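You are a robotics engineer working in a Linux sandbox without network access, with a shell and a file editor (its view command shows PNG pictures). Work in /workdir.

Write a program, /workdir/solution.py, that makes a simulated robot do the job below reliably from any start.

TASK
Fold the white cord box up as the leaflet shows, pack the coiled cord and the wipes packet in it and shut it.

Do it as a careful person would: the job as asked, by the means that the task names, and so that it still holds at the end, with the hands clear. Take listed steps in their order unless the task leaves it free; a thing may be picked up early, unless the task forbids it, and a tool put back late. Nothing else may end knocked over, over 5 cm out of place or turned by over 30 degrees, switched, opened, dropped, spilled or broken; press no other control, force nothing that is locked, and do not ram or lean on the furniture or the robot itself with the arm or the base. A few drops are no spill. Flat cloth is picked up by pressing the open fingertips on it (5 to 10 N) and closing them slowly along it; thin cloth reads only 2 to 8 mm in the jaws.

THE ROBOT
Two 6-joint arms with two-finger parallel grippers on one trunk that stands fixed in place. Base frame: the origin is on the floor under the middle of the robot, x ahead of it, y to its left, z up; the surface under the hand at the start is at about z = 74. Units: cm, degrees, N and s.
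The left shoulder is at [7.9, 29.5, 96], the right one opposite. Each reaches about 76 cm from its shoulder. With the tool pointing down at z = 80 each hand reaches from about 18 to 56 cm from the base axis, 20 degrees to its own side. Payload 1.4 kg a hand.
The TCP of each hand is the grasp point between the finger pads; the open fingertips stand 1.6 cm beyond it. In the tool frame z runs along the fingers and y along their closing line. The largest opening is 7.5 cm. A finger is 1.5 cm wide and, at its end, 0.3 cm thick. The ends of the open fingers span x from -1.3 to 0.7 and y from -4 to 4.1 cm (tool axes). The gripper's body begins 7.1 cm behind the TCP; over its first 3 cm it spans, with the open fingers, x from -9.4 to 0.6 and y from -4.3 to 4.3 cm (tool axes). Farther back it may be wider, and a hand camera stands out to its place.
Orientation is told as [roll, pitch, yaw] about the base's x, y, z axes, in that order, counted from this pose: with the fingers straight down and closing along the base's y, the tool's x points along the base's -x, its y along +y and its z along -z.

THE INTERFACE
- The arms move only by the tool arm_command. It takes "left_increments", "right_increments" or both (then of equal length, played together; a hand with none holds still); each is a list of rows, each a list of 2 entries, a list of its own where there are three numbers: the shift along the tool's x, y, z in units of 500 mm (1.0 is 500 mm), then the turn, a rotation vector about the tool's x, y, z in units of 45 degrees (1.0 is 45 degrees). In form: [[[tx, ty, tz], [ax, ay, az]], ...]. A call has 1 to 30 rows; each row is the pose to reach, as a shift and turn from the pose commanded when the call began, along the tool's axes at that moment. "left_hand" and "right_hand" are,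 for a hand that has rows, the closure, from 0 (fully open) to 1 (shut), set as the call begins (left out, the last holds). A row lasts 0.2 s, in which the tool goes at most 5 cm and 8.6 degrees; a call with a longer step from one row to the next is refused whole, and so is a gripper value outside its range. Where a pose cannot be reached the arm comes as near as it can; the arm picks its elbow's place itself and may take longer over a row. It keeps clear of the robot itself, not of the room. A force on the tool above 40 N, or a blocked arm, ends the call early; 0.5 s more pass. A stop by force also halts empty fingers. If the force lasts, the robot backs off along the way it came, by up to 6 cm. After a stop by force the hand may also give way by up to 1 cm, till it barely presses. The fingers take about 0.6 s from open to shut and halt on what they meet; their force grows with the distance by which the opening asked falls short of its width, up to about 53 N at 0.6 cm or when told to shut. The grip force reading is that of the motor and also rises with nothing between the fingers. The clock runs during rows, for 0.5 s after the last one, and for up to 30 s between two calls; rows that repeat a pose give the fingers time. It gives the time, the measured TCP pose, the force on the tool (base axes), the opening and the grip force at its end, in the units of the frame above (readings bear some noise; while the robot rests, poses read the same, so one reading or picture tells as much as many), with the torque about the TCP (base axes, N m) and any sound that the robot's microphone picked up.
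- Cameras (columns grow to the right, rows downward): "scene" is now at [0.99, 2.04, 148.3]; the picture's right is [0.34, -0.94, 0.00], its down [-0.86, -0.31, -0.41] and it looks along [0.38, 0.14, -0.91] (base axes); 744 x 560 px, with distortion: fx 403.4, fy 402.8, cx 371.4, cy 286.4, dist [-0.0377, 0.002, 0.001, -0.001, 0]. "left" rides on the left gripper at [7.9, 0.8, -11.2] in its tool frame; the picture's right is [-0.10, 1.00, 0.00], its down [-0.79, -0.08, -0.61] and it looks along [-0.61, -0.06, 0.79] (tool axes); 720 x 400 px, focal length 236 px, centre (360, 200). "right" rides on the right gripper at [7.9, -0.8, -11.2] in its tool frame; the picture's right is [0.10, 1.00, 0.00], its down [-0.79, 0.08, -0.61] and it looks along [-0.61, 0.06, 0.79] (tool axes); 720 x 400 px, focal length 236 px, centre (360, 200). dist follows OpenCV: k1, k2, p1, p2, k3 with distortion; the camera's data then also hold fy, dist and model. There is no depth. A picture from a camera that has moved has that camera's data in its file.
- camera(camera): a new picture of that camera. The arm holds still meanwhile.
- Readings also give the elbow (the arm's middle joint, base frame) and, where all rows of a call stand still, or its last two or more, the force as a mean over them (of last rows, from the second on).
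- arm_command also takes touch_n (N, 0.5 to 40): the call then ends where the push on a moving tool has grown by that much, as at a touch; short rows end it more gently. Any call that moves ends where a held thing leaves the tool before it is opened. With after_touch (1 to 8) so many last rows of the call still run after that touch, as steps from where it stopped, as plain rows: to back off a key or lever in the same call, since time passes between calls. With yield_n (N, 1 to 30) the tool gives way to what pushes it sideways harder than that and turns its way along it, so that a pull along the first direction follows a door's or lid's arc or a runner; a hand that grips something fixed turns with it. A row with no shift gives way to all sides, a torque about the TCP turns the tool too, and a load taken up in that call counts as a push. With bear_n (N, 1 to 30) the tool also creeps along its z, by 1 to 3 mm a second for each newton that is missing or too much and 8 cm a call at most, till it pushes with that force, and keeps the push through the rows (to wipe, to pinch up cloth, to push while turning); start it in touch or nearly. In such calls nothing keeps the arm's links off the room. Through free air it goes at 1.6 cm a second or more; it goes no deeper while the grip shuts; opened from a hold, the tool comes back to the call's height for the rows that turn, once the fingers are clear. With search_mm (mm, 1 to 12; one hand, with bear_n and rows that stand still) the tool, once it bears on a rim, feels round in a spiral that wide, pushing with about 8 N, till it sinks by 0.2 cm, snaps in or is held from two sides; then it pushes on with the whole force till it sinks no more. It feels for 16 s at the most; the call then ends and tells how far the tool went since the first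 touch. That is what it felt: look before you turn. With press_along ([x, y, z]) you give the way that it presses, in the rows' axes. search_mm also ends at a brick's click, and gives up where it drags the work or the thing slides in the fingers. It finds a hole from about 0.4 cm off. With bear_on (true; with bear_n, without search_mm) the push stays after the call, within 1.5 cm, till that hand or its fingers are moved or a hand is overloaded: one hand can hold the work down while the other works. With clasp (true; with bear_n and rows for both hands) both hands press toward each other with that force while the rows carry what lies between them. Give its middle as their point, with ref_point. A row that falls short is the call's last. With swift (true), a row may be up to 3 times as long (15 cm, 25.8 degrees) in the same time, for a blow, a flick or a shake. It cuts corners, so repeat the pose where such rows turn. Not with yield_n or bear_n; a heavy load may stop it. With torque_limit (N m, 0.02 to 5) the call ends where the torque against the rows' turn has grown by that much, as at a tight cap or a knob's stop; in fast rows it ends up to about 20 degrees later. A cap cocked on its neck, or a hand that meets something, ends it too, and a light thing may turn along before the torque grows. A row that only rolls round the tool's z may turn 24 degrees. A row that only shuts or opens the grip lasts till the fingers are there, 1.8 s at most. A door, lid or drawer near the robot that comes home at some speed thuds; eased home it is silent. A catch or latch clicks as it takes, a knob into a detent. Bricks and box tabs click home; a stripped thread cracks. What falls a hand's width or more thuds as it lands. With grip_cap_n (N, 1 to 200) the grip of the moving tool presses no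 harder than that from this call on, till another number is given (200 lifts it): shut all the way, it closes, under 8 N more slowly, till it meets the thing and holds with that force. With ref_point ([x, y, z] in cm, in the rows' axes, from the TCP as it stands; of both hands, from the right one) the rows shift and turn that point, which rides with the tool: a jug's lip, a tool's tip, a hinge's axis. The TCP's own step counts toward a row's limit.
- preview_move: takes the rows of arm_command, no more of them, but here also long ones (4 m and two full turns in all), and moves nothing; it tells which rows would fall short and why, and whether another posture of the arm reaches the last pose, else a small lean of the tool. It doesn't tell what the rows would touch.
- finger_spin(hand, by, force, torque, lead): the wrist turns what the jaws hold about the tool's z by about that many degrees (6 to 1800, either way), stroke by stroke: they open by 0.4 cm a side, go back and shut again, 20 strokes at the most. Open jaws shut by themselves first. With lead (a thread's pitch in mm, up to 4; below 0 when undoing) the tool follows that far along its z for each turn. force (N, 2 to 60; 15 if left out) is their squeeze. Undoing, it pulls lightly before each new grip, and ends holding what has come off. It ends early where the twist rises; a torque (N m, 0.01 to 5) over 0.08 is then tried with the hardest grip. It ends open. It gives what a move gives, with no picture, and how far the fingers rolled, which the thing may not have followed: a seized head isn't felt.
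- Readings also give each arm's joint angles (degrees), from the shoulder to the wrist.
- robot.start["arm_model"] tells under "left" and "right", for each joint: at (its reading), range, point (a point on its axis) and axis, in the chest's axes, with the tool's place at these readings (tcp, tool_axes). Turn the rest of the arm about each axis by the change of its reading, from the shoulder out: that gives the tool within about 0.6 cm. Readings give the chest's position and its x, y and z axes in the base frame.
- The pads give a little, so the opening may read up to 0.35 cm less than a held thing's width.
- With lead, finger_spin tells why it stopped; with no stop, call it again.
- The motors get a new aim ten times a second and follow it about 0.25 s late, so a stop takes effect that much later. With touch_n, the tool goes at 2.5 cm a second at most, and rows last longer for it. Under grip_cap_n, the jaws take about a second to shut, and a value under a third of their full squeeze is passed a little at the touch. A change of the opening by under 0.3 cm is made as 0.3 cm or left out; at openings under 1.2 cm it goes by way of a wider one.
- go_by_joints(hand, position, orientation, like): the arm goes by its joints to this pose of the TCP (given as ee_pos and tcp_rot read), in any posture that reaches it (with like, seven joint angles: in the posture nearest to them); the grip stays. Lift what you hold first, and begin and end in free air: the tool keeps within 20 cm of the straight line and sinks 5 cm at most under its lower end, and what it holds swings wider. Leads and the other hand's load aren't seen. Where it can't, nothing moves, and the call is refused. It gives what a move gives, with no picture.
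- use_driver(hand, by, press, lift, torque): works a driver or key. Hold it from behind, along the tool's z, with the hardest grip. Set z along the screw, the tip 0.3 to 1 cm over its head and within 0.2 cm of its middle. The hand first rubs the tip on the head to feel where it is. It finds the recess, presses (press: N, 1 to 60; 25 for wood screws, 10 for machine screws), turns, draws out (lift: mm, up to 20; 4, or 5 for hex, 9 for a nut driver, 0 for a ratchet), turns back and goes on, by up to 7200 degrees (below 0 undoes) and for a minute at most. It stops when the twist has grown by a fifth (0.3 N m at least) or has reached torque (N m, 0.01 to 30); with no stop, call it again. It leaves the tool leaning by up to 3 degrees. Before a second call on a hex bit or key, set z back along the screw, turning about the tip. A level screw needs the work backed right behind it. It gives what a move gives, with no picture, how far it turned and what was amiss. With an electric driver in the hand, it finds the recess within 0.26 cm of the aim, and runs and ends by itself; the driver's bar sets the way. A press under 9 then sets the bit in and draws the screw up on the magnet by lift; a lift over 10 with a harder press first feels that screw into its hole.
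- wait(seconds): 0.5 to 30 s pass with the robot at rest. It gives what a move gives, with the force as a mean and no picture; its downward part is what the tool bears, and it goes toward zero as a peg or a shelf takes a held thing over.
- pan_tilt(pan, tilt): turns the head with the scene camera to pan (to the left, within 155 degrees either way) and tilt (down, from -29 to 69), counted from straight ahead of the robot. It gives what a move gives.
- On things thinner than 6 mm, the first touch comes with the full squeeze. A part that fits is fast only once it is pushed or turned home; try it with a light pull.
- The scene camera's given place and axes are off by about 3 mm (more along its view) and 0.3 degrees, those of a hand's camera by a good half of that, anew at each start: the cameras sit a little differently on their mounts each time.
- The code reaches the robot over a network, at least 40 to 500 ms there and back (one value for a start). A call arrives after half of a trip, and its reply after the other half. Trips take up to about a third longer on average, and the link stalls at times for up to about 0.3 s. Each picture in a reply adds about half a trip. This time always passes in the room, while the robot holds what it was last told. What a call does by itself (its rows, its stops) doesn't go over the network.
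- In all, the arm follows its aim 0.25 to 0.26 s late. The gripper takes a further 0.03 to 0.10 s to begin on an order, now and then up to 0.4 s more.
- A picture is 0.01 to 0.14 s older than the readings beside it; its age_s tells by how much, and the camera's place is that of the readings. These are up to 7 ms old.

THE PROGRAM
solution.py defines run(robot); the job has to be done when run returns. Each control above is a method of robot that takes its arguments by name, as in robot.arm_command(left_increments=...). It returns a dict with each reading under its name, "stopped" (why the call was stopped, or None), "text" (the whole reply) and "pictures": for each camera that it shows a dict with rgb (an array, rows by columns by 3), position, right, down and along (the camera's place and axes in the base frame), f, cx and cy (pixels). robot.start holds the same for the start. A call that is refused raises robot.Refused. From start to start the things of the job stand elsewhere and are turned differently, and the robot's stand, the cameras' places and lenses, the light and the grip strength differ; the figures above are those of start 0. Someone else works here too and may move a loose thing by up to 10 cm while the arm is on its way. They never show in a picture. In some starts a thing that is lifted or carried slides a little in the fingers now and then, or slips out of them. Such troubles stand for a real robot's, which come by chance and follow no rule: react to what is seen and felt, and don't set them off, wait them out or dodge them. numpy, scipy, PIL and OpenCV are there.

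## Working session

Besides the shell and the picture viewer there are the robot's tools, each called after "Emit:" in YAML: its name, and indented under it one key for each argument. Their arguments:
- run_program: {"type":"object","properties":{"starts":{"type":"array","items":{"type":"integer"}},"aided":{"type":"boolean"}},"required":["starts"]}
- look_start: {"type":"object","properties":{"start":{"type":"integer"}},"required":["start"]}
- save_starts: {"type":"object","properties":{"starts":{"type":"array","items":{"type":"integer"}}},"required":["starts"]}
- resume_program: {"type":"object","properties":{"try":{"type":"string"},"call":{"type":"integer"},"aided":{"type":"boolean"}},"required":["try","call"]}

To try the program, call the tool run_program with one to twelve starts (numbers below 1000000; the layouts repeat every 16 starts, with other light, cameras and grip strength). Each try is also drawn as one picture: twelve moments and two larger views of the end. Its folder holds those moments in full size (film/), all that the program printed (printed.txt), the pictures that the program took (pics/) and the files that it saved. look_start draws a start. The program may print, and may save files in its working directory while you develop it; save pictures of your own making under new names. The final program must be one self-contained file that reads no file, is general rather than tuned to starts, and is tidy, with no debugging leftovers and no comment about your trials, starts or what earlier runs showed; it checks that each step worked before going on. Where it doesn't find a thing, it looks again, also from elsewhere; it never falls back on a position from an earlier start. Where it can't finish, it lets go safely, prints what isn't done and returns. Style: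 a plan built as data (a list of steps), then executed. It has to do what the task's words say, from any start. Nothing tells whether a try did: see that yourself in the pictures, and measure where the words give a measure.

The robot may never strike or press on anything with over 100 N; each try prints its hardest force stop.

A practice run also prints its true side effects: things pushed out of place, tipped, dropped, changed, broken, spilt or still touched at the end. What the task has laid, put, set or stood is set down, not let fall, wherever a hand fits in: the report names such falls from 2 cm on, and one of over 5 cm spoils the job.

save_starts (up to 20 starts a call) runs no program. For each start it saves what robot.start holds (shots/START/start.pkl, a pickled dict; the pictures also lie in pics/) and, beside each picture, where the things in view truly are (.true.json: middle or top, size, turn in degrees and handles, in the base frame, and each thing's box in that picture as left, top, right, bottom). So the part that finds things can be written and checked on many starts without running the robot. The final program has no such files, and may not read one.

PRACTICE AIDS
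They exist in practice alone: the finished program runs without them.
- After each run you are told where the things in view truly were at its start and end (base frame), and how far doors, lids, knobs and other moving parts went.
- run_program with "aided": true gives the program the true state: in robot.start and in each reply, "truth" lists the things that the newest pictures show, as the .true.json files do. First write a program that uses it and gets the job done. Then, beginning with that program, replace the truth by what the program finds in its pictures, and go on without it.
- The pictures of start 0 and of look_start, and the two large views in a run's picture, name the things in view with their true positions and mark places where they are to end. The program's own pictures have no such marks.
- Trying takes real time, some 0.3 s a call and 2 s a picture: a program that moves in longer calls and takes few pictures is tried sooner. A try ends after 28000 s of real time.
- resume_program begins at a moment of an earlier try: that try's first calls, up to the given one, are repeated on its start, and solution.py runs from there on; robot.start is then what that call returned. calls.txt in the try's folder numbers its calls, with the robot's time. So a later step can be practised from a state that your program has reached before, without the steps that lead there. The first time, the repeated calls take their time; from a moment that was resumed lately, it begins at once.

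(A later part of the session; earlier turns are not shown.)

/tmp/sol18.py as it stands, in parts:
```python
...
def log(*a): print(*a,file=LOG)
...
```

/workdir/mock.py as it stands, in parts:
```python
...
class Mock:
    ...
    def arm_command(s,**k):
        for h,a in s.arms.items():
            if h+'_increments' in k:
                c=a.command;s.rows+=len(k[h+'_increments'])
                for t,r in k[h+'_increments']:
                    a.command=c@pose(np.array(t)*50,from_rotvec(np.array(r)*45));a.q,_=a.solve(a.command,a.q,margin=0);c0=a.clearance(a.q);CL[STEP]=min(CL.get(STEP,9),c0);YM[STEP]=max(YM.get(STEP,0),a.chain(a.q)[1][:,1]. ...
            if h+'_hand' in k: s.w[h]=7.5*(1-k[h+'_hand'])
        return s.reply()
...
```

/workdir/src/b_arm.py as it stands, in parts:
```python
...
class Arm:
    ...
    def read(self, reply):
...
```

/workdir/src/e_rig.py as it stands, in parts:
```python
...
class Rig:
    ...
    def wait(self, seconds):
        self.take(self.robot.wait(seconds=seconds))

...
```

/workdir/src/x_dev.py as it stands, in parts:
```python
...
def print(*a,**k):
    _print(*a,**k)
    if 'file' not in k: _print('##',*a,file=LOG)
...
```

View /workdir/v/a.png

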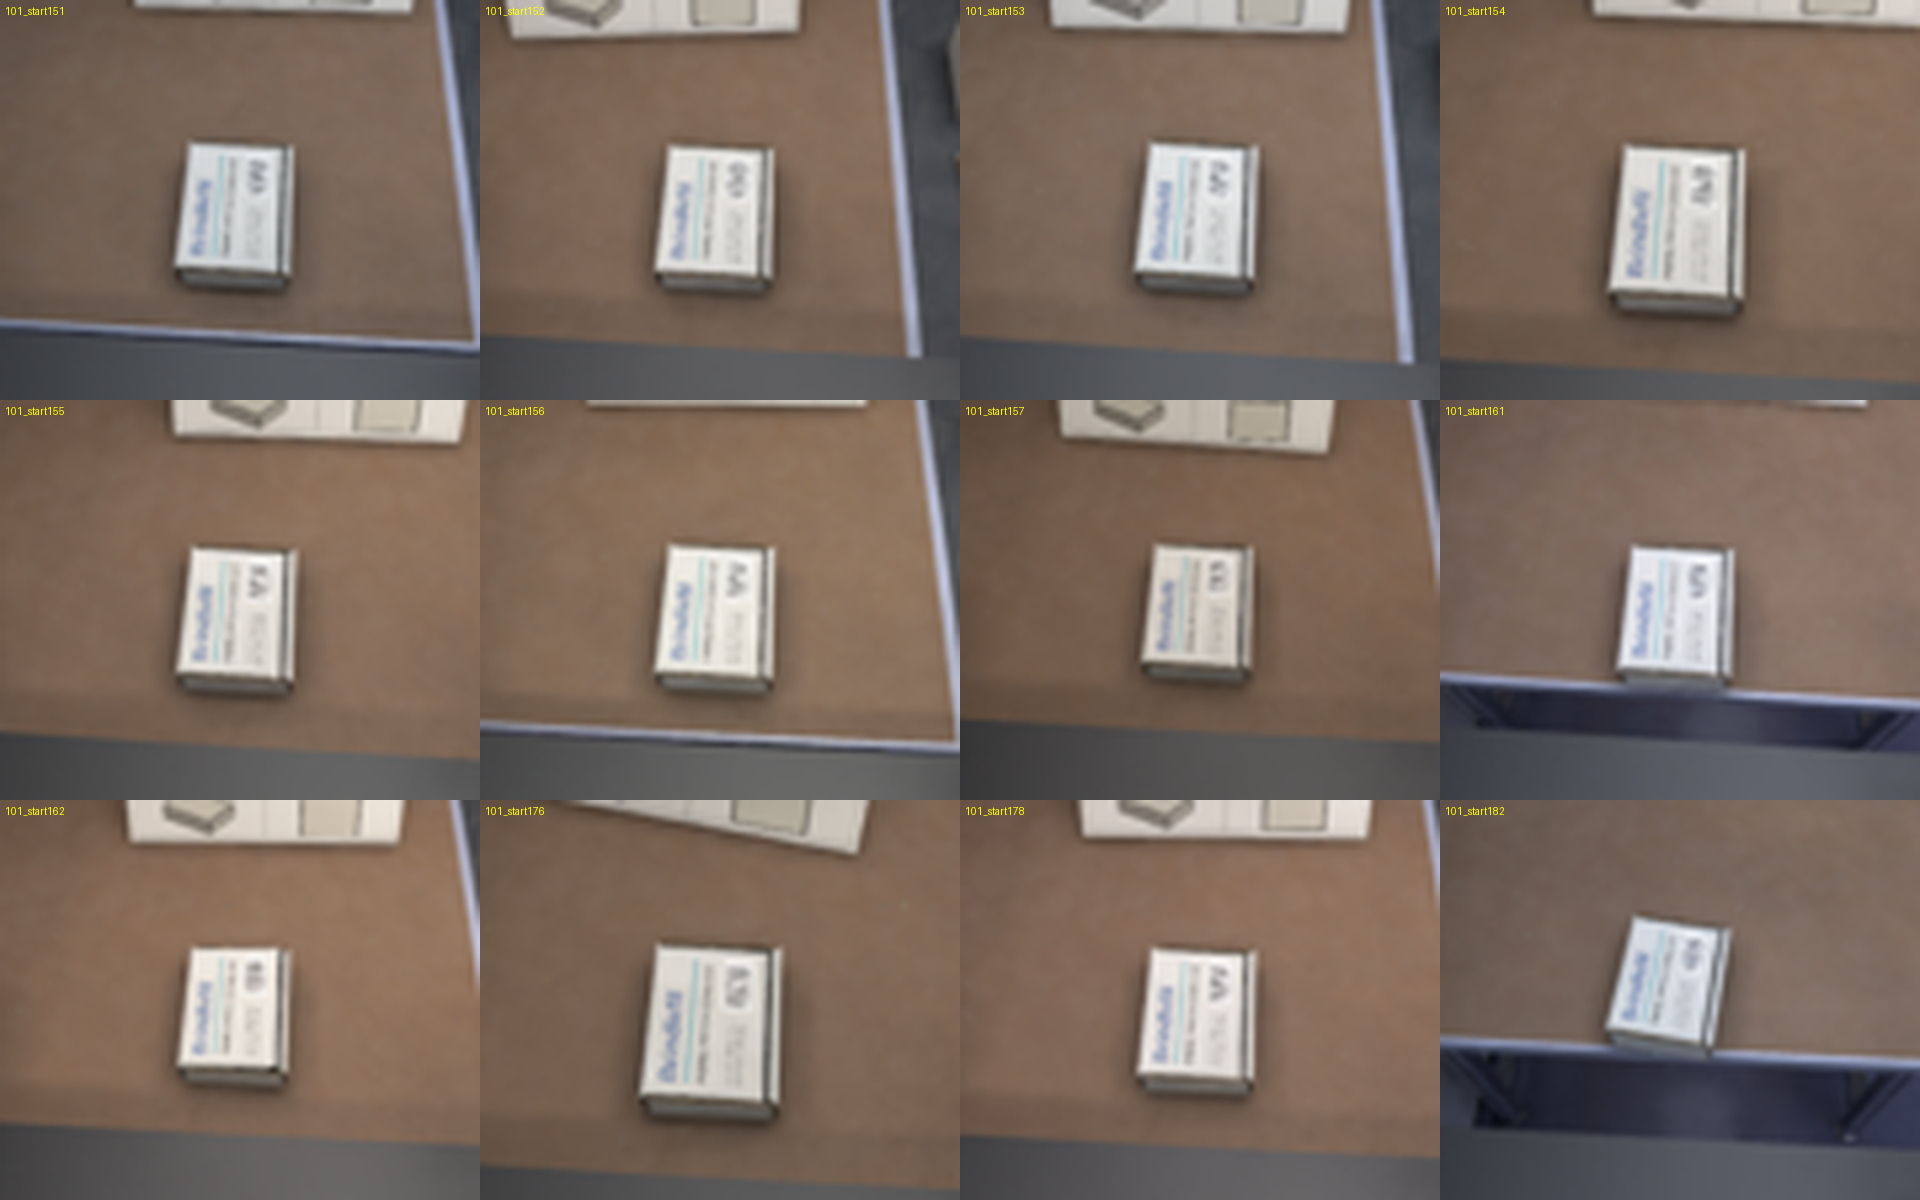

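```bash
cd /workdir; ls runs | tail -40; ls runs/096_start*/ | head -30; grep -n "def adapt" -A25 src/b_arm.py; cat src/d_see.py | head -220
```

```text
095_start135
095_start136
095_start137
095_start138
095_start139
095_start140
095_start141
095_start142
095_start143
095_start144
095_start160
095_start166
096_start145
096_start146
096_start147
096_start148
096_start149
096_start500000
096_start500001
096_start500002
096_start500003
096_start500004
096_start500005
096_start500006
097_start500002
098_start500002
099_start500002
100_start500002
101_start151
101_start152
101_start153
101_start154
101_start155
101_start156
101_start157
101_start161
101_start162
101_start176
101_start178
101_start182
runs/096_start145/:
calls.txt
film.png
printed.txt
solution.py

runs/096_start146/:
calls.txt
film.png
printed.txt
solution.py

runs/096_start147/:
calls.txt
film.png
printed.txt
solution.py

runs/096_start148/:
calls.txt
film.png
printed.txt
solution.py

runs/096_start149/:
calls.txt
film.png
printed.txt
solution.py

147:    def adapt(self, limit):
148-        """Tell the load on the fingertips from the joints' friction, and aim anew with it."""
149-        give, ahead = self.give(), self.sent - self.q
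150-        load = np.clip(give @ self.push, ahead - FRICTION, ahead + FRICTION)
151-        load = np.where(self.moved * np.sign(self.lead) > 0.1, ahead - np.sign(self.lead) * FRICTION, load)
152-        push = np.linalg.lstsq(give / FRICTION[:, None], load / FRICTION, rcond=None)[0]
153-        rest = np.clip(load - give @ push, -FRICTION, FRICTION)
154-        self.push = np.minimum(push * min(1, limit / (np.linalg.norm(push) + 1e-9)), (limit, limit, 2))
155-        gap = self.aim + self.error[18:] * self.play - self.q
156-        self.lead = np.sign(np.where(np.abs(gap) > 0.06, gap, self.lead)) * FRICTION + 0.9 * rest
157-        return self.command_now()
158-
159-    def correct(self):
160-        """The next command that takes the joints from where they stick to their aim."""
161-        gap = self.aim + self.error[18:] * self.play - self.q
162-        for j in range(6):
163-            if abs(gap[j]) > 0.06:
164-                same_way = gap[j] * self.lead[j] > 0
165-                self.lead[j] = self.lead[j] + gap[j] if same_way else np.sign(gap[j]) * FRICTION[j] * 0.95
166-        self.lead = np.clip(self.lead, -2.5 * FRICTION, 2.5 * FRICTION)
167-        return self.command_now()
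168-


# ---------------------------------------------------------------- pictures

CELL = 0.4                                  # cm, of the map of the table
MAP = np.stack(np.meshgrid(np.arange(0, 90, CELL), np.arange(-60, 70, CELL), [TABLE_Z], indexing="ij"), -1)[:, :, 0]
CORD_RADIUS, CORD_WALL = 3.8, 1.6           # of the coil's middle line, and its thickness
WIPES_SIZE = np.array([7.0, 4.2, 1.7])


def on_map(polygons):
    """Which cells of the map these polygons cover."""
    covered = np.zeros(MAP.shape[:2], np.uint8)
    for polygon in polygons:
        cells = (np.asarray(polygon)[:, 1::-1] - MAP[0, 0, 1::-1]) / CELL
        cv2.fillPoly(covered, [np.round(cells * 16).astype(np.int32)], 1, shift=4)
    return covered > 0


def look_up(cells, points):
    """A map's values at these points."""
    return map_coordinates(cells, np.moveaxis((points[..., :2] - MAP[0, 0, :2]) / CELL, -1, 0), order=1, mode="nearest")


def distance_to(cells):
    return cv2.distanceTransform((~cells).astype(np.uint8), cv2.DIST_L2, 5) * CELL


def blobs(mask):
    """The connected parts of a mask, largest first."""
    _, labels, stats, _ = cv2.connectedComponentsWithStats(mask.astype(np.uint8))
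    return (labels == 1 + i for i in np.argsort(-stats[1:, cv2.CC_STAT_AREA]))


class View:
    """A picture, its camera, and what its pixels look like beside the brown of the mat."""

    def __init__(self, picture):
        axes = np.array([picture["right"], picture["down"], picture["along"]], float).T
        self.pose = pose(picture["position"], Rotation.from_matrix(axes).as_matrix())
        self.focal = np.array([picture["f"], picture.get("fy", picture["f"])], float)
        self.centre = np.array([picture["cx"], picture["cy"]], float)
        self.dist = np.array(picture.get("dist", np.zeros(5)), float)
        image = np.asarray(picture["rgb"], np.float32) + 2
        smooth = cv2.GaussianBlur(image, (0, 0), 0.8)
        self.size = np.array(image.shape[1::-1])
        brown = self.find_brown(smooth)
        self.grey = (image[..., 1:] / brown[1:]).mean(axis=2)
        red, green, blue = (smooth / brown).transpose(2, 0, 1)
        bright, cold, greenish = (red + green + blue) / 3, np.log(blue / red), np.log(green / red)
        self.mat = (cold < 0.18) & (bright > 0.25) & (bright < 1.55)
        self.white = (cold > 0.15) & (cold < 0.6) & (bright > 1.1)
        self.dark = (cold > 0.3) & (cold < 0.6) & (bright > 0.5) & (bright < 1.1)
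        self.teal = (greenish > 0.55) & (cold - greenish < 0.33) & (green > 0.6)
        self.blue = (cold > 0.8) & (cold - greenish > 0.42) & (blue > 0.6)
        self.bluish = (cold > 0.62) & (cold - greenish > 0.33) & (blue > 0.6)

    def find_brown(self, image):
        """The colour of the warmest tenth of what the picture shows of the table in front of the robot."""
        pixels = np.mgrid[2:self.size[0]:4, 2:self.size[1]:4].reshape(2, -1).T
        x, y, _ = self.shadow(apply(self.pose, 100 * np.c_[(pixels - self.centre) / self.focal, np.ones(len(pixels))])).T
        columns, rows = pixels[(x > 20) & (x < 62) & (np.abs(y - 5) < 42)].T
        if len(rows) < 50:
            raise Failure("the camera does not face the table")
        colours = image[rows, columns]
        warmth = np.log(colours[:, 0] / colours[:, 2]) * (colours[:, 0] > 60)
        return np.median(colours[np.abs(warmth - np.percentile(warmth, 92)) < 0.08], axis=0)

    def distort(self, x, y):
        k1, k2, p1, p2, k3 = self.dist
        r = np.minimum(x * x + y * y, 4.0)
        gain = 1 + r * (k1 + r * (k2 + r * k3))
        return x * gain + 2 * p1 * x * y + p2 * (r + 2 * x * x), y * gain + p1 * (r + 2 * y * y) + 2 * p2 * x * y

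    def project(self, points, camera=None):
        local = apply(inverse(self.pose if camera is None else camera), points)
        depth = np.maximum(local[..., 2], 0.5)
        return np.stack(self.distort(local[..., 0] / depth, local[..., 1] / depth), -1) * self.focal + self.centre

    def shadow(self, points):
        """The points of the table that these points hide."""
        eye = self.pose[:3, 3]
        return eye + (points - eye) * ((TABLE_Z - eye[2]) / np.minimum(points[:, 2] - eye[2], -1))[:, None]

    def sample(self, image, pixels):
        return map_coordinates(image.view(np.uint8) if image.dtype == bool else image,
                               [pixels[..., 1], pixels[..., 0]], output=np.float32, order=1)

    def from_above(self, image, height=0.0):
        """An image laid out on the map, as if all that it shows were this high over the table."""
        return self.sample(image, self.project(MAP + (0, 0, height)))

    def inside(self, pixels):
        return ((pixels > 1) & (pixels < self.size - 2)).all(axis=-1)

    def find_edges(self, pixels, normals, ridge, reach):
        """Along each normal, the step from white to the mat or, close by, to anything dark: (offset in pixels, found)."""
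        offsets = np.arange(-reach - 5, reach + 5.01, 0.5)
        line = pixels[:, None] + normals[:, None] * offsets[None, :, None]
        grey, white, mat = self.sample(self.grey, line), self.sample(self.white, line) > 0.5, self.sample(self.mat, line) > 0.5
        beyond = np.where(ridge[:, None], reach < 7, mat[:, 16:-4] | (reach < 7) & (grey[:, 16:-4] < 0.9))
        drop = (grey[:, 8:-12] - grey[:, 12:-8]) * white[:, 5:-15] * beyond * self.inside(line)[:, 10:-10]
        best = drop.argmax(axis=1)
        rows = np.arange(len(best))
        window = best[:, None] + np.arange(5, 16)
        slope = np.maximum(-np.diff(grey[rows[:, None], window], axis=1), 0) ** 2 + 1e-9
        offset = (slope * (offsets[window[:, :-1]] + 0.25)).sum(axis=1) / slope.sum(axis=1)
        return offset, drop[rows, best] > np.where(ridge, 0.3, 0.2)


def edge_normals(drawn):
    pixels, along, outside = drawn
    along = along - pixels
    normals = np.c_[along[:, 1], -along[:, 0]] / (np.linalg.norm(along, axis=1)[:, None] + 1e-9)
    return normals * np.sign(((outside - pixels) * normals).sum(axis=1))[:, None]


def fit_edges(view, draw, ridge, spread, reaches):
    """Fit parameters x (prior: 0 +- spread) so that the pixels draw(x) lie on the card's edges; gives x and its covariance."""
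    x = np.zeros(len(spread))
    for reach in reaches:
        drawn = draw(x)
        normals = edge_normals(drawn)
        offsets, found = view.find_edges(drawn[0], normals, ridge, reach)
        slopes = 50 * np.array([((draw(x + nudge)[0] - drawn[0]) * normals).sum(axis=1)[found] for nudge in np.diag(spread / 50)]).T
        offsets, step = offsets[found], np.zeros(len(x))
        for noise in max(0.5, reach / 4) * np.array([3, 2, 1.5, 1, 1, 1]):
            weights = 1 / (noise ** 2 + (offsets - slopes @ step) ** 2)
            covariance = np.linalg.inv(slopes.T @ (slopes * weights[:, None]) + np.eye(len(x)))
            step = covariance @ (slopes.T @ (weights * offsets) - x / spread)
        x = x + step * spread
    return x, covariance * np.outer(spread, spread)


def support(view, drawn, ridge):
    """How many of the drawn edge points the picture bears out, and how many it belies."""
    normals = edge_normals(drawn)
    offset, found = view.find_edges(drawn[0], normals, ridge, 2)
    missing = (view.sample(view.mat, drawn[0] - 3 * normals) > 0.5) & (view.sample(view.mat, drawn[0] - 5 * normals) > 0.5)
    return int((found & (np.abs(offset) < 1.3)).sum()), int((missing & ~found).sum())


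def track_box(view, box, angles, locked=()):
    """Refine the box's pose and the angles of its loose folds: (score, pose, angles), or None if the picture belies them."""
    names = [name for name in angles if name not in locked]
    spread = np.array([1.0, 1.0, 4.0] + [4.0] * len(names))
    for reaches in ((12, 6, 3), (3, 2)):
        outline = Outline(box, angles, view.pose[:3, 3])

        def state(x):
            return box @ flat_pose(*x[:3]), {**angles, **{name: angles[name] + change for name, change in zip(names, x[3:])}}
        x, covariance = fit_edges(view, lambda x: view.project(outline.points(*state(x))), outline.ridge, spread, reaches)
        box, angles = state(x)
    borne, belied = support(view, view.project(outline.points(box, angles)), outline.ridge)
    sure = (np.sqrt(np.diag(covariance)[:3]) < (0.1, 0.1, 0.6)).all()
    return (borne - 2 * belied, box, angles) if sure and borne > max(35, 6 * belied, 0.4 * len(outline.ridge)) else None


def best_of(tracks):
    return max(filter(None, tracks), key=lambda track: track[0], default=None)


def scan_fold(view, box, angles, name):
    """The angle of one fold that fits the picture best."""
    family = [name]
    for other, panel in PANELS.items():
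        if panel[0] in family:
            family.append(other)

    def score(angle):
        tried = {**angles, name: angle}
        outline = Outline(box, tried, view.pose[:3, 3], family)
        if not len(outline.ridge):
            return 0
        borne, belied = support(view, view.project(outline.points(box, tried)), outline.ridge)
        return borne - belied
    tried = np.arange(-12, 103, 2)
    return float(tried[np.argmax(np.convolve([score(angle) for angle in tried], (1, 2, 1), "same"))])


def camera_lift(view, blank):
    """How much higher the camera is than it is said to be, going by the known size of the flat blank."""
    outline = Outline(blank, {}, view.pose[:3, 3])
    return fit_edges(view, lambda x: view.project(outline.points(blank @ flat_pose(*x[:3]), {}), up(x[3]) @ view.pose),
                     outline.ridge, np.array([1, 1, 3, 0.6]), (3, 2, 2))[0][3]


def search_box(view, angles, near, yaws, locked=()):
    """Look for the box all over the table. near: a place from which to reckon how it looks."""
    evidence = view.from_above(view.white) - view.from_above(view.mat)
    half = int(32 / CELL)
    evidence = np.pad(evidence, half)
    row, column = np.round((np.asarray(near) - MAP[0, 0, :2]) / CELL).astype(int)
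    found = []
    for yaw in yaws:
        shape = on_map(view.shadow(corners) for corners in panel_corners(flat_pose(*MAP[row, column, :2], yaw, TABLE_Z), angles))
        pattern = np.pad(np.where(shape, 1.0, -3.0 * (distance_to(shape) < 1.5)), half)
        scores = cv2.matchTemplate(evidence, pattern[row:row + 2 * half + 1, column:column + 2 * half + 1].astype(np.float32), cv2.TM_CCORR)
        scores[(MAP[..., 0] < 15) | (MAP[..., 0] > 56) | (np.abs(MAP[..., 1]) > 45)] = 0
        found.append((scores.max(), yaw, MAP[np.unravel_index(scores.argmax(), scores.shape)]))
    found.sort(key=lambda entry: -entry[0])
    return best_of(track_box(view, flat_pose(x, y, yaw, z), angles, locked) for _, yaw, (x, y, z) in found[:3])


def find_cord(view, lift=0.0):
    """The coil's pose (first axis across its two plugs), or None. lift: the height of what it lies on."""
    teal = view.from_above(view.teal, lift + CORD_WALL / 2)
    cells = np.arange(-15, 16) * CELL
    ring = np.abs(np.hypot(*np.meshgrid(cells, cells)) - CORD_RADIUS) < CORD_WALL / 2
    share = cv2.filter2D(teal, -1, np.where(ring, 1.0, -0.5) / ring.sum(), borderType=cv2.BORDER_CONSTANT)
    if share.max() < 0.3:
        return None
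    middle = MAP[np.unravel_index(share.argmax(), share.shape)]
    near = (np.linalg.norm(MAP - middle, axis=2) < CORD_RADIUS + CORD_WALL) & (teal > 0.2)
    points, weights = MAP[near][:, :2], np.sqrt(teal[near])
    centre = least_squares(lambda c: (np.linalg.norm(points - c, axis=1) - CORD_RADIUS) * weights, middle[:2]).x
    around = np.exp(2j * np.pi * np.arange(60) / 60)
    inside = np.c_[centre + 2.3 * np.c_[around.real, around.imag], np.full(60, TABLE_Z + lift + 0.6)]
    plugs = np.clip(view.sample(view.grey * ~view.teal, view.project(inside)) - 1.1, 0, 0.6)
    return flat_pose(*centre, np.degrees(np.angle((plugs * around ** 2).sum())) / 2, TABLE_Z + lift)
```

```bash
cd /workdir && grep -n "camera" runs/101_start162/calls.txt | tail -12; cat > solution.py <<'E'
import numpy as np, pickle
def show(tag, r):
    T={t['name']:t for t in r.get('truth') or []}
    s=' '.join('%s %.1f'%(n[15:],t['now']) for n,t in T.items() if n.startswith('white cord box ') and ('lid' in n or 'back wall' in n))
    print(tag,s,'| z',r['left_ee_pos'],'F',r['left_ft_force'],r.get('stopped'))
    for n in ('white cord box','coiled cord','wipes packet'):
        if n in T: print('    ',n,T[n]['centre'],T[n].get('yaw'),T[n].get('tilt'))
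def run(robot):
    pickle.dump(dict(robot.start),open('start.pkl','wb'))
    show('start',robot.start)
    for c in ('left','right'): show(c,robot.camera(camera=c))
    show('go',robot.go_by_joints(hand='left',position=[33.8,1.0,87],orientation=[-10,0,0]))
    z=[[0,0,0],[0,0,0]]
    show('shut',robot.arm_command(left_increments=[z]*5,left_hand=1))
    show('down',robot.arm_command(left_increments=[[[0,0,0.02*i],[0,0,0]] for i in range(1,5)]))
    for f in (3,6,10,15,20):
        show('bear %d'%f,robot.arm_command(left_increments=[z]*15,bear_n=f,bear_on=True))
        show('   cam',robot.camera(camera='right'))
    show('up',robot.arm_command(left_increments=[[[0,0,-0.04*i],[0,0,0]] for i in range(1,6)]))
    show('go',robot.go_by_joints(hand='left',position=[30,35,100],orientation=[0,0,0]))
    robot.wait(seconds=3)
    show('end',robot.camera(camera='scene'))
E
```

```text
693:693 1111.2 s camera
705:705 1132.4 s camera
706:706 1132.9 s camera
710:710 1139.0 s camera
721:721 1155.3 s camera
732:732 1174.3 s camera
733:733 1174.8 s camera
741:741 1193.2 s camera
742:742 1193.7 s camera
744:744 1197.2 s camera
846:846 1290.9 s camera
866:866 1334.5 s camera
```

Emit:
resume_program:
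  try: "101_start162"
  call: 846
  aided: true

```text
start 162: the program crashed; ended at 1292 s after 1 calls; force stops 0; side effects: none; picture: runs/102_start162/film.png
truly, at the start (base frame, cm): white cord box middle [28.9, -1.9, 74.1], turned -56.0 degrees; coiled cord middle [34.3, 25.5, 74.8], turned -40.0 degrees; white cord box inside top [29.0, -1.8, 74.3], turned -56.0 degrees; wipes packet middle [48.9, -13.5, 74.8], turned -96.0 degrees; white cord box left lid wing middle [37.7, 15.6, 74.1], turned to 0.0 degrees (shut 90.0, open 0.0); white cord box right side middle [34.8, -10.8, 74.1], turned to -0.0 degrees (shut 90.0, open 0.0); white cord box left back ear middle [30.1, 11.8, 74.1], turned to 0.0 degrees (shut 90.0, open 0.0); white cord box right front ear middle [27.5, -15.7, 74.1], turned to -0.0 degrees (shut 90.0, open 0.0); white cord box right back ear middle [42.0, -6.1, 74.1], turned to 0.0 degrees (shut 90.0, open 0.0); white cord box lid middle [42.8, 7.4, 74.1], turned to -0.0 degrees (shut 90.0, open 0.0); white cord box back wall middle [36.1, 2.9, 74.1], turned to -0.0 degrees (shut 90.0, open 0.0); white cord box lid flap middle [49.2, 11.6, 74.1], turned to 0.0 degrees (shut 90.0, open 0.0); white cord box left side middle [22.9, 7.1, 74.1], turned to 0.0 degrees (shut 90.0, open 0.0); white cord box front wall middle [21.7, -6.7, 74.1], turned to -0.0 degrees (shut 90.0, open 0.0); white cord box wall top middle [19.4, -8.1, 74.1], turned to -0.0 degrees (shut 90.0, open 0.0); white cord box inner wall middle [17.2, -9.6, 74.1], turned to -0.0 degrees (shut 90.0, open 0.0)
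truly, at the end (base frame, cm): white cord box middle [33.7, 3.8, 74.1], turned 0.0 degrees; orange patch cord middle [29.3, -41.0, 74.2]; orange plug middle [42.9, -38.6, 74.5], turned -90.0 degrees; blue patch cord middle [28.9, -50.4, 74.2]; orange plug middle [42.9, -43.4, 74.5], turned -90.0 degrees; blue plug middle [42.5, -48.0, 74.5], turned -90.0 degrees; blue plug middle [42.5, -52.8, 74.5], turned -90.0 degrees; white cord box back wall middle [33.8, 10.2, 76.5], turned to 86.9 degrees (shut 90.0, open 0.0); white cord box left back ear middle [28.0, 9.8, 76.5], turned to 89.3 degrees (shut 90.0, open 0.0); teal plug middle [42.9, -57.4, 74.5], turned -90.0 degrees; white cord box lid middle [33.8, 4.6, 79.3], turned to 88.4 degrees (shut 90.0, open 0.0); light source middle [56.8, -51.0, 78.6], turned -90.0 degrees; white cord box left lid wing middle [25.8, 4.2, 77.6], turned to 88.7 degrees (shut 90.0, open 0.0); white cord box left side middle [25.3, 3.8, 76.5], turned to 89.0 degrees (shut 90.0, open 0.0); white cord box wall top middle [33.7, -2.1, 78.9], turned to 85.7 degrees (shut 90.0, open 0.0); white cord box right side middle [42.2, 3.8, 76.5], turned to 89.0 degrees (shut 90.0, open 0.0)
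truly, parts that move: white cord box left lid wing turns from 90 (shut) to 0 (open) degrees: 0 at the start, 0 to 150.4 on the way, 88.7 at the end; white cord box right side turns from 90 (shut) to 0 (open) degrees: -0 at the start, -0 to 140.6 on the way, 89 at the end; white cord box left back ear turns from 90 (shut) to 0 (open) degrees: 0 at the start, -11.7 to 162.6 on the way, 89.3 at the end; white cord box right front ear turns from 90 (shut) to 0 (open) degrees: -0 at the start, -12.7 to 155.8 on the way, 89.6 at the end; white cord box right back ear turns from 90 (shut) to 0 (open) degrees: 0 at the start, -12.6 to 158.8 on the way, 89.3 at the end; white cord box lid turns from 90 (shut) to 0 (open) degrees: -0 at the start, -5.3 to 88.4 on the way, 88.4 at the end; white cord box back wall turns from 90 (shut) to 0 (open) degrees: -0 at the start, -10.1 to 90.6 on the way, 86.9 at the end; white cord box lid flap turns from 90 (shut) to 0 (open) degrees: 0 at the start, -16 to 102.6 on the way, 90.1 at the end
start back wall 86.9 lid 88.4 | z [29.52, 35.38, 99.88] F [-5.2, -0.9, -4.0] None
     white cord box [33.7, 3.8, 74.1] 0.0 0
     coiled cord [36.2, 3.3, 75.1] 153.0 0
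     wipes packet [29.0, 3.2, 75.1] -92.0 0
Traceback (most recent call last):
  File "solution.py", line 11, in run
    for c in ('left','right'): show(c,robot.camera(camera=c))
                               ~~~~^^^^^^^^^^^^^^^^^^^^^^^^^^
  File "solution.py", line 5, in show
    print(tag,s,'| z',r['left_ee_pos'],'F',r['left_ft_force'],r.get('stopped'))
                      ~^^^^^^^^^^^^^^^
KeyError: 'left_ee_pos'
```

```bash
cd /workdir; sed -i "s/r\['left_ee_pos'\]/r.get('left_ee_pos')/; s/r\['left_ft_force'\]/r.get('left_ft_force')/" solution.py; sed -i "/for c in ('left','right')/d" solution.py; ls runs/*/log.txt 2>/dev/null | wc -l; ls runs/*/ck_19.pkl runs/*/ck_2*.pkl 2>/dev/null | tail; nproc; uptime
```

```text
111
runs/091_start73/ck_20.pkl
runs/091_start74/ck_19.pkl
runs/091_start74/ck_20.pkl
runs/091_start75/ck_19.pkl
runs/091_start75/ck_20.pkl
runs/091_start76/ck_19.pkl
runs/091_start76/ck_20.pkl
runs/100_start500002/ck_19.pkl
runs/100_start500002/ck_20.pkl
runs/100_start500002/ck_21.pkl
2
 08:38:50 up 39 min,  0 users,  load average: 0.00, 0.00, 0.00
```

Emit:
resume_program:
  try: "101_start162"
  call: 846
  aided: true

```text
start 162: the program ran to its end; ended at 1324 s after 17 calls; force stops 0; side effects: none; picture: runs/103_start162/film.png
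truly, at the start (base frame, cm): white cord box middle [28.9, -1.9, 74.1], turned -56.0 degrees; coiled cord middle [34.3, 25.5, 74.8], turned -40.0 degrees; white cord box inside top [29.0, -1.8, 74.3], turned -56.0 degrees; wipes packet middle [48.9, -13.5, 74.8], turned -96.0 degrees; white cord box left lid wing middle [37.7, 15.6, 74.1], turned to 0.0 degrees (shut 90.0, open 0.0); white cord box right side middle [34.8, -10.8, 74.1], turned to -0.0 degrees (shut 90.0, open 0.0); white cord box left back ear middle [30.1, 11.8, 74.1], turned to 0.0 degrees (shut 90.0, open 0.0); white cord box right front ear middle [27.5, -15.7, 74.1], turned to -0.0 degrees (shut 90.0, open 0.0); white cord box right back ear middle [42.0, -6.1, 74.1], turned to 0.0 degrees (shut 90.0, open 0.0); white cord box lid middle [42.8, 7.4, 74.1], turned to -0.0 degrees (shut 90.0, open 0.0); white cord box back wall middle [36.1, 2.9, 74.1], turned to -0.0 degrees (shut 90.0, open 0.0); white cord box lid flap middle [49.2, 11.6, 74.1], turned to 0.0 degrees (shut 90.0, open 0.0); white cord box left side middle [22.9, 7.1, 74.1], turned to 0.0 degrees (shut 90.0, open 0.0); white cord box front wall middle [21.7, -6.7, 74.1], turned to -0.0 degrees (shut 90.0, open 0.0); white cord box wall top middle [19.4, -8.1, 74.1], turned to -0.0 degrees (shut 90.0, open 0.0); white cord box inner wall middle [17.2, -9.6, 74.1], turned to -0.0 degrees (shut 90.0, open 0.0)
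truly, at the end (base frame, cm): white cord box middle [33.7, 3.7, 74.1], turned 0.0 degrees; white cord box inside top [33.7, 3.9, 74.3], turned 0.0 degrees; orange patch cord middle [29.3, -41.0, 74.2]; orange plug middle [42.9, -38.6, 74.5], turned -90.0 degrees; blue patch cord middle [28.9, -50.4, 74.2]; orange plug middle [42.9, -43.4, 74.5], turned -90.0 degrees; blue plug middle [42.5, -48.0, 74.5], turned -90.0 degrees; blue plug middle [42.5, -52.8, 74.5], turned -90.0 degrees; white cord box back wall middle [33.8, 10.1, 76.5], turned to 86.9 degrees (shut 90.0, open 0.0); white cord box left back ear middle [28.0, 9.7, 76.5], turned to 89.3 degrees (shut 90.0, open 0.0); teal plug middle [42.9, -57.4, 74.5], turned -90.0 degrees; white cord box lid middle [33.7, 4.5, 79.3], turned to 88.1 degrees (shut 90.0, open 0.0); light source middle [56.8, -51.0, 78.6], turned -90.0 degrees; white cord box left lid wing middle [25.8, 4.1, 77.6], turned to 88.7 degrees (shut 90.0, open 0.0); white cord box left side middle [25.3, 3.8, 76.5], turned to 89.0 degrees (shut 90.0, open 0.0); white cord box wall top middle [33.7, -2.2, 78.9], turned to 85.7 degrees (shut 90.0, open 0.0)
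truly, parts that move: white cord box left lid wing turns from 90 (shut) to 0 (open) degrees: 0 at the start, 0 to 88.7 on the way, 88.7 at the end; white cord box right side turns from 90 (shut) to 0 (open) degrees: -0 at the start, -0 to 89 on the way, 89 at the end; white cord box left back ear turns from 90 (shut) to 0 (open) degrees: 0 at the start, 0 to 90.2 on the way, 89.3 at the end; white cord box right front ear turns from 90 (shut) to 0 (open) degrees: -0 at the start, -0 to -0 on the way, -0 at the end; white cord box right back ear turns from 90 (shut) to 0 (open) degrees: 0 at the start, 0 to 0 on the way, 0 at the end; white cord box lid turns from 90 (shut) to 0 (open) degrees: -0 at the start, -0 to 88.4 on the way, 88.1 at the end; white cord box back wall turns from 90 (shut) to 0 (open) degrees: -0 at the start, -0 to 90.6 on the way, 86.9 at the end; white cord box lid flap turns from 90 (shut) to 0 (open) degrees: 0 at the start, 0 to 94.4 on the way, 90.3 at the end
start back wall 86.9 lid 88.4 left lid wing 88.7 | z [29.52, 35.38, 99.88] F [-5.2, -0.9, -4.0] None
     white cord box [33.7, 3.8, 74.1] 0.0 0
go lid 88.4 lid flap 90.1 left lid wing 88.7 back wall 86.9 | z [32.85, 1.96, 86.94] F [-6.5, 5.2, -2.1] None
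     white cord box [33.7, 3.8, 74.1] 0.0 0
shut lid 88.4 lid flap 90.1 left lid wing 88.7 back wall 86.9 | z [33.45, 1.33, 87.16] F [-3.4, 2.9, 0.0] None
     white cord box [33.7, 3.8, 74.1] 0.0 0
down lid 88.4 lid flap 90.1 left lid wing 88.7 back wall 86.9 | z [34.09, 0.37, 84.05] F [0.3, 0.3, 3.0] None
     white cord box [33.7, 3.8, 74.1] 0.0 0
bear 3 lid 88.4 lid flap 90.1 back wall 86.9 left lid wing 88.7 | z [34.39, -0.21, 81.46] F [-0.4, 1.5, 6.8] None
     white cord box [33.7, 3.8, 74.1] 0.0 0
   cam lid 88.4 lid flap 90.1 back wall 86.9 left lid wing 88.7 | z None F None None
     white cord box [33.7, 3.8, 74.1] 0.0 0
bear 6 lid 88.4 lid flap 90.1 back wall 87.0 left lid wing 88.7 | z [34.39, -0.23, 81.41] F [-0.2, 1.8, 8.4] None
     white cord box [33.7, 3.8, 74.1] 0.0 0
   cam lid 88.4 lid flap 90.1 back wall 87.0 left lid wing 88.7 | z None F None None
     white cord box [33.7, 3.8, 74.1] 0.0 0
bear 10 lid 84.9 lid flap 94.4 left lid wing 88.7 back wall 90.5 | z [34.36, -0.52, 81.32] F [-0.9, 4.6, 12.3] None
     white cord box [33.7, 3.8, 74.1] 0.0 0
   cam lid 84.9 lid flap 94.4 left lid wing 88.7 back wall 90.5 | z None F None None
     white cord box [33.7, 3.8, 74.1] 0.0 0
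bear 15 lid 84.9 lid flap 94.4 left lid wing 88.7 back wall 90.6 | z [34.36, -0.54, 81.26] F [-1.8, 7.0, 16.4] None
     white cord box [33.7, 3.8, 74.1] 0.0 0
   cam lid 84.9 lid flap 94.4 left lid wing 88.7 back wall 90.6 | z None F None None
     white cord box [33.7, 3.8, 74.1] 0.0 0
bear 20 lid 84.9 lid flap 94.4 left lid wing 88.7 back wall 90.6 | z [34.36, -0.6, 81.18] F [-3.9, 9.1, 21.0] None
     white cord box [33.7, 3.8, 74.1] 0.0 0
   cam lid 84.9 lid flap 94.4 left lid wing 88.7 back wall 90.6 | z None F None None
     white cord box [33.7, 3.8, 74.1] 0.0 0
up lid 88.1 lid flap 90.3 left lid wing 88.7 back wall 86.9 | z [33.58, 0.77, 84.97] F [-0.8, 0.6, -2.8] None
     white cord box [33.7, 3.7, 74.1] 0.0 0
go back wall 86.9 lid 88.1 left lid wing 88.7 | z [31.19, 34.63, 99.96] F [3.9, 0.6, 3.0] None
     white cord box [33.7, 3.7, 74.1] 0.0 0
end back wall 86.9 lid 88.1 left lid wing 88.7 | z None F None None
     white cord box [33.7, 3.7, 74.1] 0.0 0
```

```bash
cd /workdir; cp final_v4.py solution.py; grep -h "LOC" runs/*/log.txt 2>/dev/null | wc -l; ls runs/103*/ runs/103*/pics | head -30
```

```text
6065
runs/103_start162/:
calls.txt
film
film.png
pics
printed.txt
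solution.py
start.pkl

runs/103_start162/pics:
909_scene.json
909_scene.png
914_right.json
914_right.png
916_right.json
916_right.png
918_right.json
918_right.png
920_right.json
920_right.png
922_right.json
922_right.png
926_scene.json
926_scene.png
```

```bash
cd /workdir && cat > /tmp/cs.py <<'E'
import re,glob,numpy as np
for f in sorted(glob.glob('runs/*/log.txt')):
    L=open(f).read().split('\n')
    last=None;lid=None;est=None
    for i,l in enumerate(L):
        m=re.search(r'\| ([\d.-]+) ([\d.-]+) [\d.-]+ y([\d.-]+) t\S+.* C\(([\d.-]+) ([\d.-]+) ([\d.-]+) y(\S+) t',l)
        if m and 'LOC' in l:
            bx,by,yaw,cx,cy,cz,cyaw=map(float,m.groups())
            c,s=np.cos(np.radians(yaw)),np.sin(np.radians(yaw))
            u,v=c*(cx-bx)+s*(cy-by),-s*(cx-bx)+c*(cy-by)
            if abs(u)<5 and abs(v)<7:
                w=re.search(r'W\(([\d.-]+) ([\d.-]+) ([\d.-]+) y(\S+) t',l);ws=''
                if w:
                    wx,wy=float(w.group(1)),float(w.group(2));ws='W %.1f %.1f %s'%(c*(wx-bx)+s*(wy-by),-s*(wx-bx)+c*(wy-by),w.group(3))
                last='C %.2f %.2f %.1f yaw %.0f %s'%(u,v,cz,cyaw-yaw,ws)
        if l.startswith('==== end') and last:
            m=re.search(r' B(\d+) D(\d+)',l)
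            if m: lid=m.groups()
    if last: print(f[5:-8],last,lid)
E
python3 /tmp/cs.py
```

```text
058_start4 C 0.91 -3.47 75.1 yaw -96 W -0.1 4.6 75.1 None
064_start0 C 0.80 -3.23 75.1 yaw 78 W 0.0 4.7 75.1 None
064_start6 C 0.01 -3.80 75.1 yaw 75 W -0.5 4.7 75.1 ('86', '81')
064_start9 C 0.02 -3.50 75.1 yaw 68 W -0.1 4.6 75.1 ('88', '95')
066_start10 C 0.31 -3.49 75.1 yaw 70 W -0.4 4.7 75.1 ('2', '14')
066_start11 C 0.16 -3.70 75.1 yaw -106 W -0.1 4.6 75.1 ('86', '83')
066_start12 C 0.70 -3.80 75.1 yaw -103 W -0.2 4.6 75.1 ('86', '83')
066_start15 C 0.69 -3.77 75.1 yaw 71 W -0.6 4.9 75.1 ('51', '49')
066_start3 C 0.04 -3.50 75.1 yaw 68 W -0.1 4.7 75.1 ('88', '96')
066_start8 C 0.58 -3.29 75.1 yaw -102 W -0.3 4.7 75.1 ('88', '96')
073_start17 C 0.20 -2.61 75.1 yaw -106 W -0.5 6.2 75.1 None
073_start21 C 0.10 -2.80 75.1 yaw -104 W -0.2 5.0 75.1 ('88', '95')
073_start22 C -0.09 -2.60 75.1 yaw 69 W -0.8 5.1 75.1 None
073_start46 C 0.30 -2.60 75.1 yaw -103 W -0.3 5.0 75.1 ('87', '93')
078_start32 C 0.18 -2.80 75.1 yaw 68 W -0.3 4.9 75.1 ('87', '89')
078_start33 C 0.51 -2.50 75.1 yaw -100 W -0.1 5.0 75.1 ('88', '95')
078_start34 C 0.70 -3.10 75.1 yaw 78 W -0.3 5.0 75.1 ('88', '95')
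078_start35 C 0.59 -3.20 75.1 yaw 71 W -0.3 5.0 75.1 ('88', '95')
078_start36 C 0.22 -2.60 75.1 yaw -104 W -0.3 5.2 75.1 ('87', '95')
078_start38 C 0.23 -2.39 75.1 yaw 70 W -0.1 5.2 75.2 ('85', '76')
078_start43 C 0.22 -2.90 75.1 yaw -106 W -0.5 5.0 75.1 ('87', '95')
084_start38 C 0.24 -2.39 75.1 yaw 70 W -0.0 5.2 75.1 ('88', '95')
085_start38 C 0.25 -2.49 75.1 yaw 70 W -0.1 5.2 75.2 ('38', '35')
086_start44 C -0.03 -2.70 75.1 yaw -107 W -0.5 4.8 75.1 ('87', '94')
086_start45 C -0.10 -2.70 75.1 yaw 62 W -0.6 5.1 75.1 ('88', '95')
086_start47 C 0.10 -3.10 75.1 yaw 65 W -0.5 5.1 75.1 ('88', '96')
086_start48 C 0.12 -2.70 75.1 yaw 74 W -0.5 4.9 75.1 ('87', '94')
086_start49 C 0.10 -2.80 75.1 yaw -104 W -0.4 4.9 75.1 ('88', '95')
086_start51 C -0.32 -3.10 75.1 yaw 63 W -0.7 5.0 75.1 ('88', '95')
086_start53 C 0.02 -2.60 75.1 yaw -111 W -0.1 5.0 75.1 ('87', '94')
086_start56 C 0.70 -2.70 75.1 yaw -106 W -0.3 5.6 75.1 ('87', '95')
086_start58 C 0.83 -2.69 75.1 yaw 74 W -0.9 5.2 75.1 ('88', '95')
088_start55 C -0.07 -2.80 75.1 yaw 68 W -0.8 4.9 75.1 ('87', '94')
088_start57 C 0.06 -2.50 75.1 yaw 72 W -0.2 5.2 75.1 ('87', '94')
088_start59 C 0.11 -3.20 75.1 yaw -107 W -0.4 4.7 75.1 ('87', '94')
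088_start60 C 0.32 -2.70 75.1 yaw -103 W -0.2 5.2 75.1 ('87', '95')
088_start61 C 0.00 -2.90 75.1 yaw 64 W -0.7 5.1 75.1 ('87', '94')
088_start62 C 0.01 -2.60 75.1 yaw -105 W -0.7 5.2 75.1 ('87', '94')
088_start63 C 0.03 -2.80 75.1 yaw 69 W -0.4 5.1 75.1 ('87', '94')
088_start64 C 0.00 -3.20 75.1 yaw 63 W -0.4 4.9 75.1 ('87', '94')
088_start65 C 0.11 -3.10 75.1 yaw -107 W -0.6 5.0 75.1 ('87', '95')
088_start66 C 0.30 -2.60 75.1 yaw 72 W -0.7 5.1 75.1 ('87', '95')
088_start67 C -0.12 -2.80 75.1 yaw 68 W -0.3 5.0 75.1 ('87', '94')
091_start54 C -0.06 -3.22 75.1 yaw 74 W -0.9 4.9 75.1 ('87', '94')
091_start55 C 0.23 -2.80 75.1 yaw 72 W -0.7 5.1 75.1 ('87', '94')
091_start61 C 0.00 -2.80 75.1 yaw 66 W -0.3 4.9 75.1 ('87', '94')
091_start68 C -0.10 -2.60 75.1 yaw -107 W -0.4 5.1 75.1 ('88', '95')
091_start69 C 0.32 -2.90 75.1 yaw -101 W -0.6 4.9 75.1 ('87', '94')
091_start70 C -0.06 -2.62 75.1 yaw 75 W -0.7 5.0 75.1 ('88', '95')
091_start71 C 0.40 -2.70 75.1 yaw 70 W -0.5 5.0 75.1 ('87', '94')
091_start72 C 0.10 -2.60 75.1 yaw -111 W -0.5 4.8 75.1 ('87', '95')
091_start73 C -0.11 -2.70 75.1 yaw 71 W -0.1 5.3 75.1 ('88', '95')
091_start74 C 0.20 -2.90 75.1 yaw 68 W -0.8 5.0 75.1 ('87', '94')
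091_start75 C -0.18 -2.90 75.1 yaw -108 W -0.7 4.8 75.1 ('87', '94')
091_start76 C -0.01 -2.90 75.1 yaw -109 W -0.5 4.9 75.1 ('88', '95')
100_start500002 C 0.09 -2.60 75.1 yaw 72 W -0.2 5.0 75.1 ('88', '95')
```

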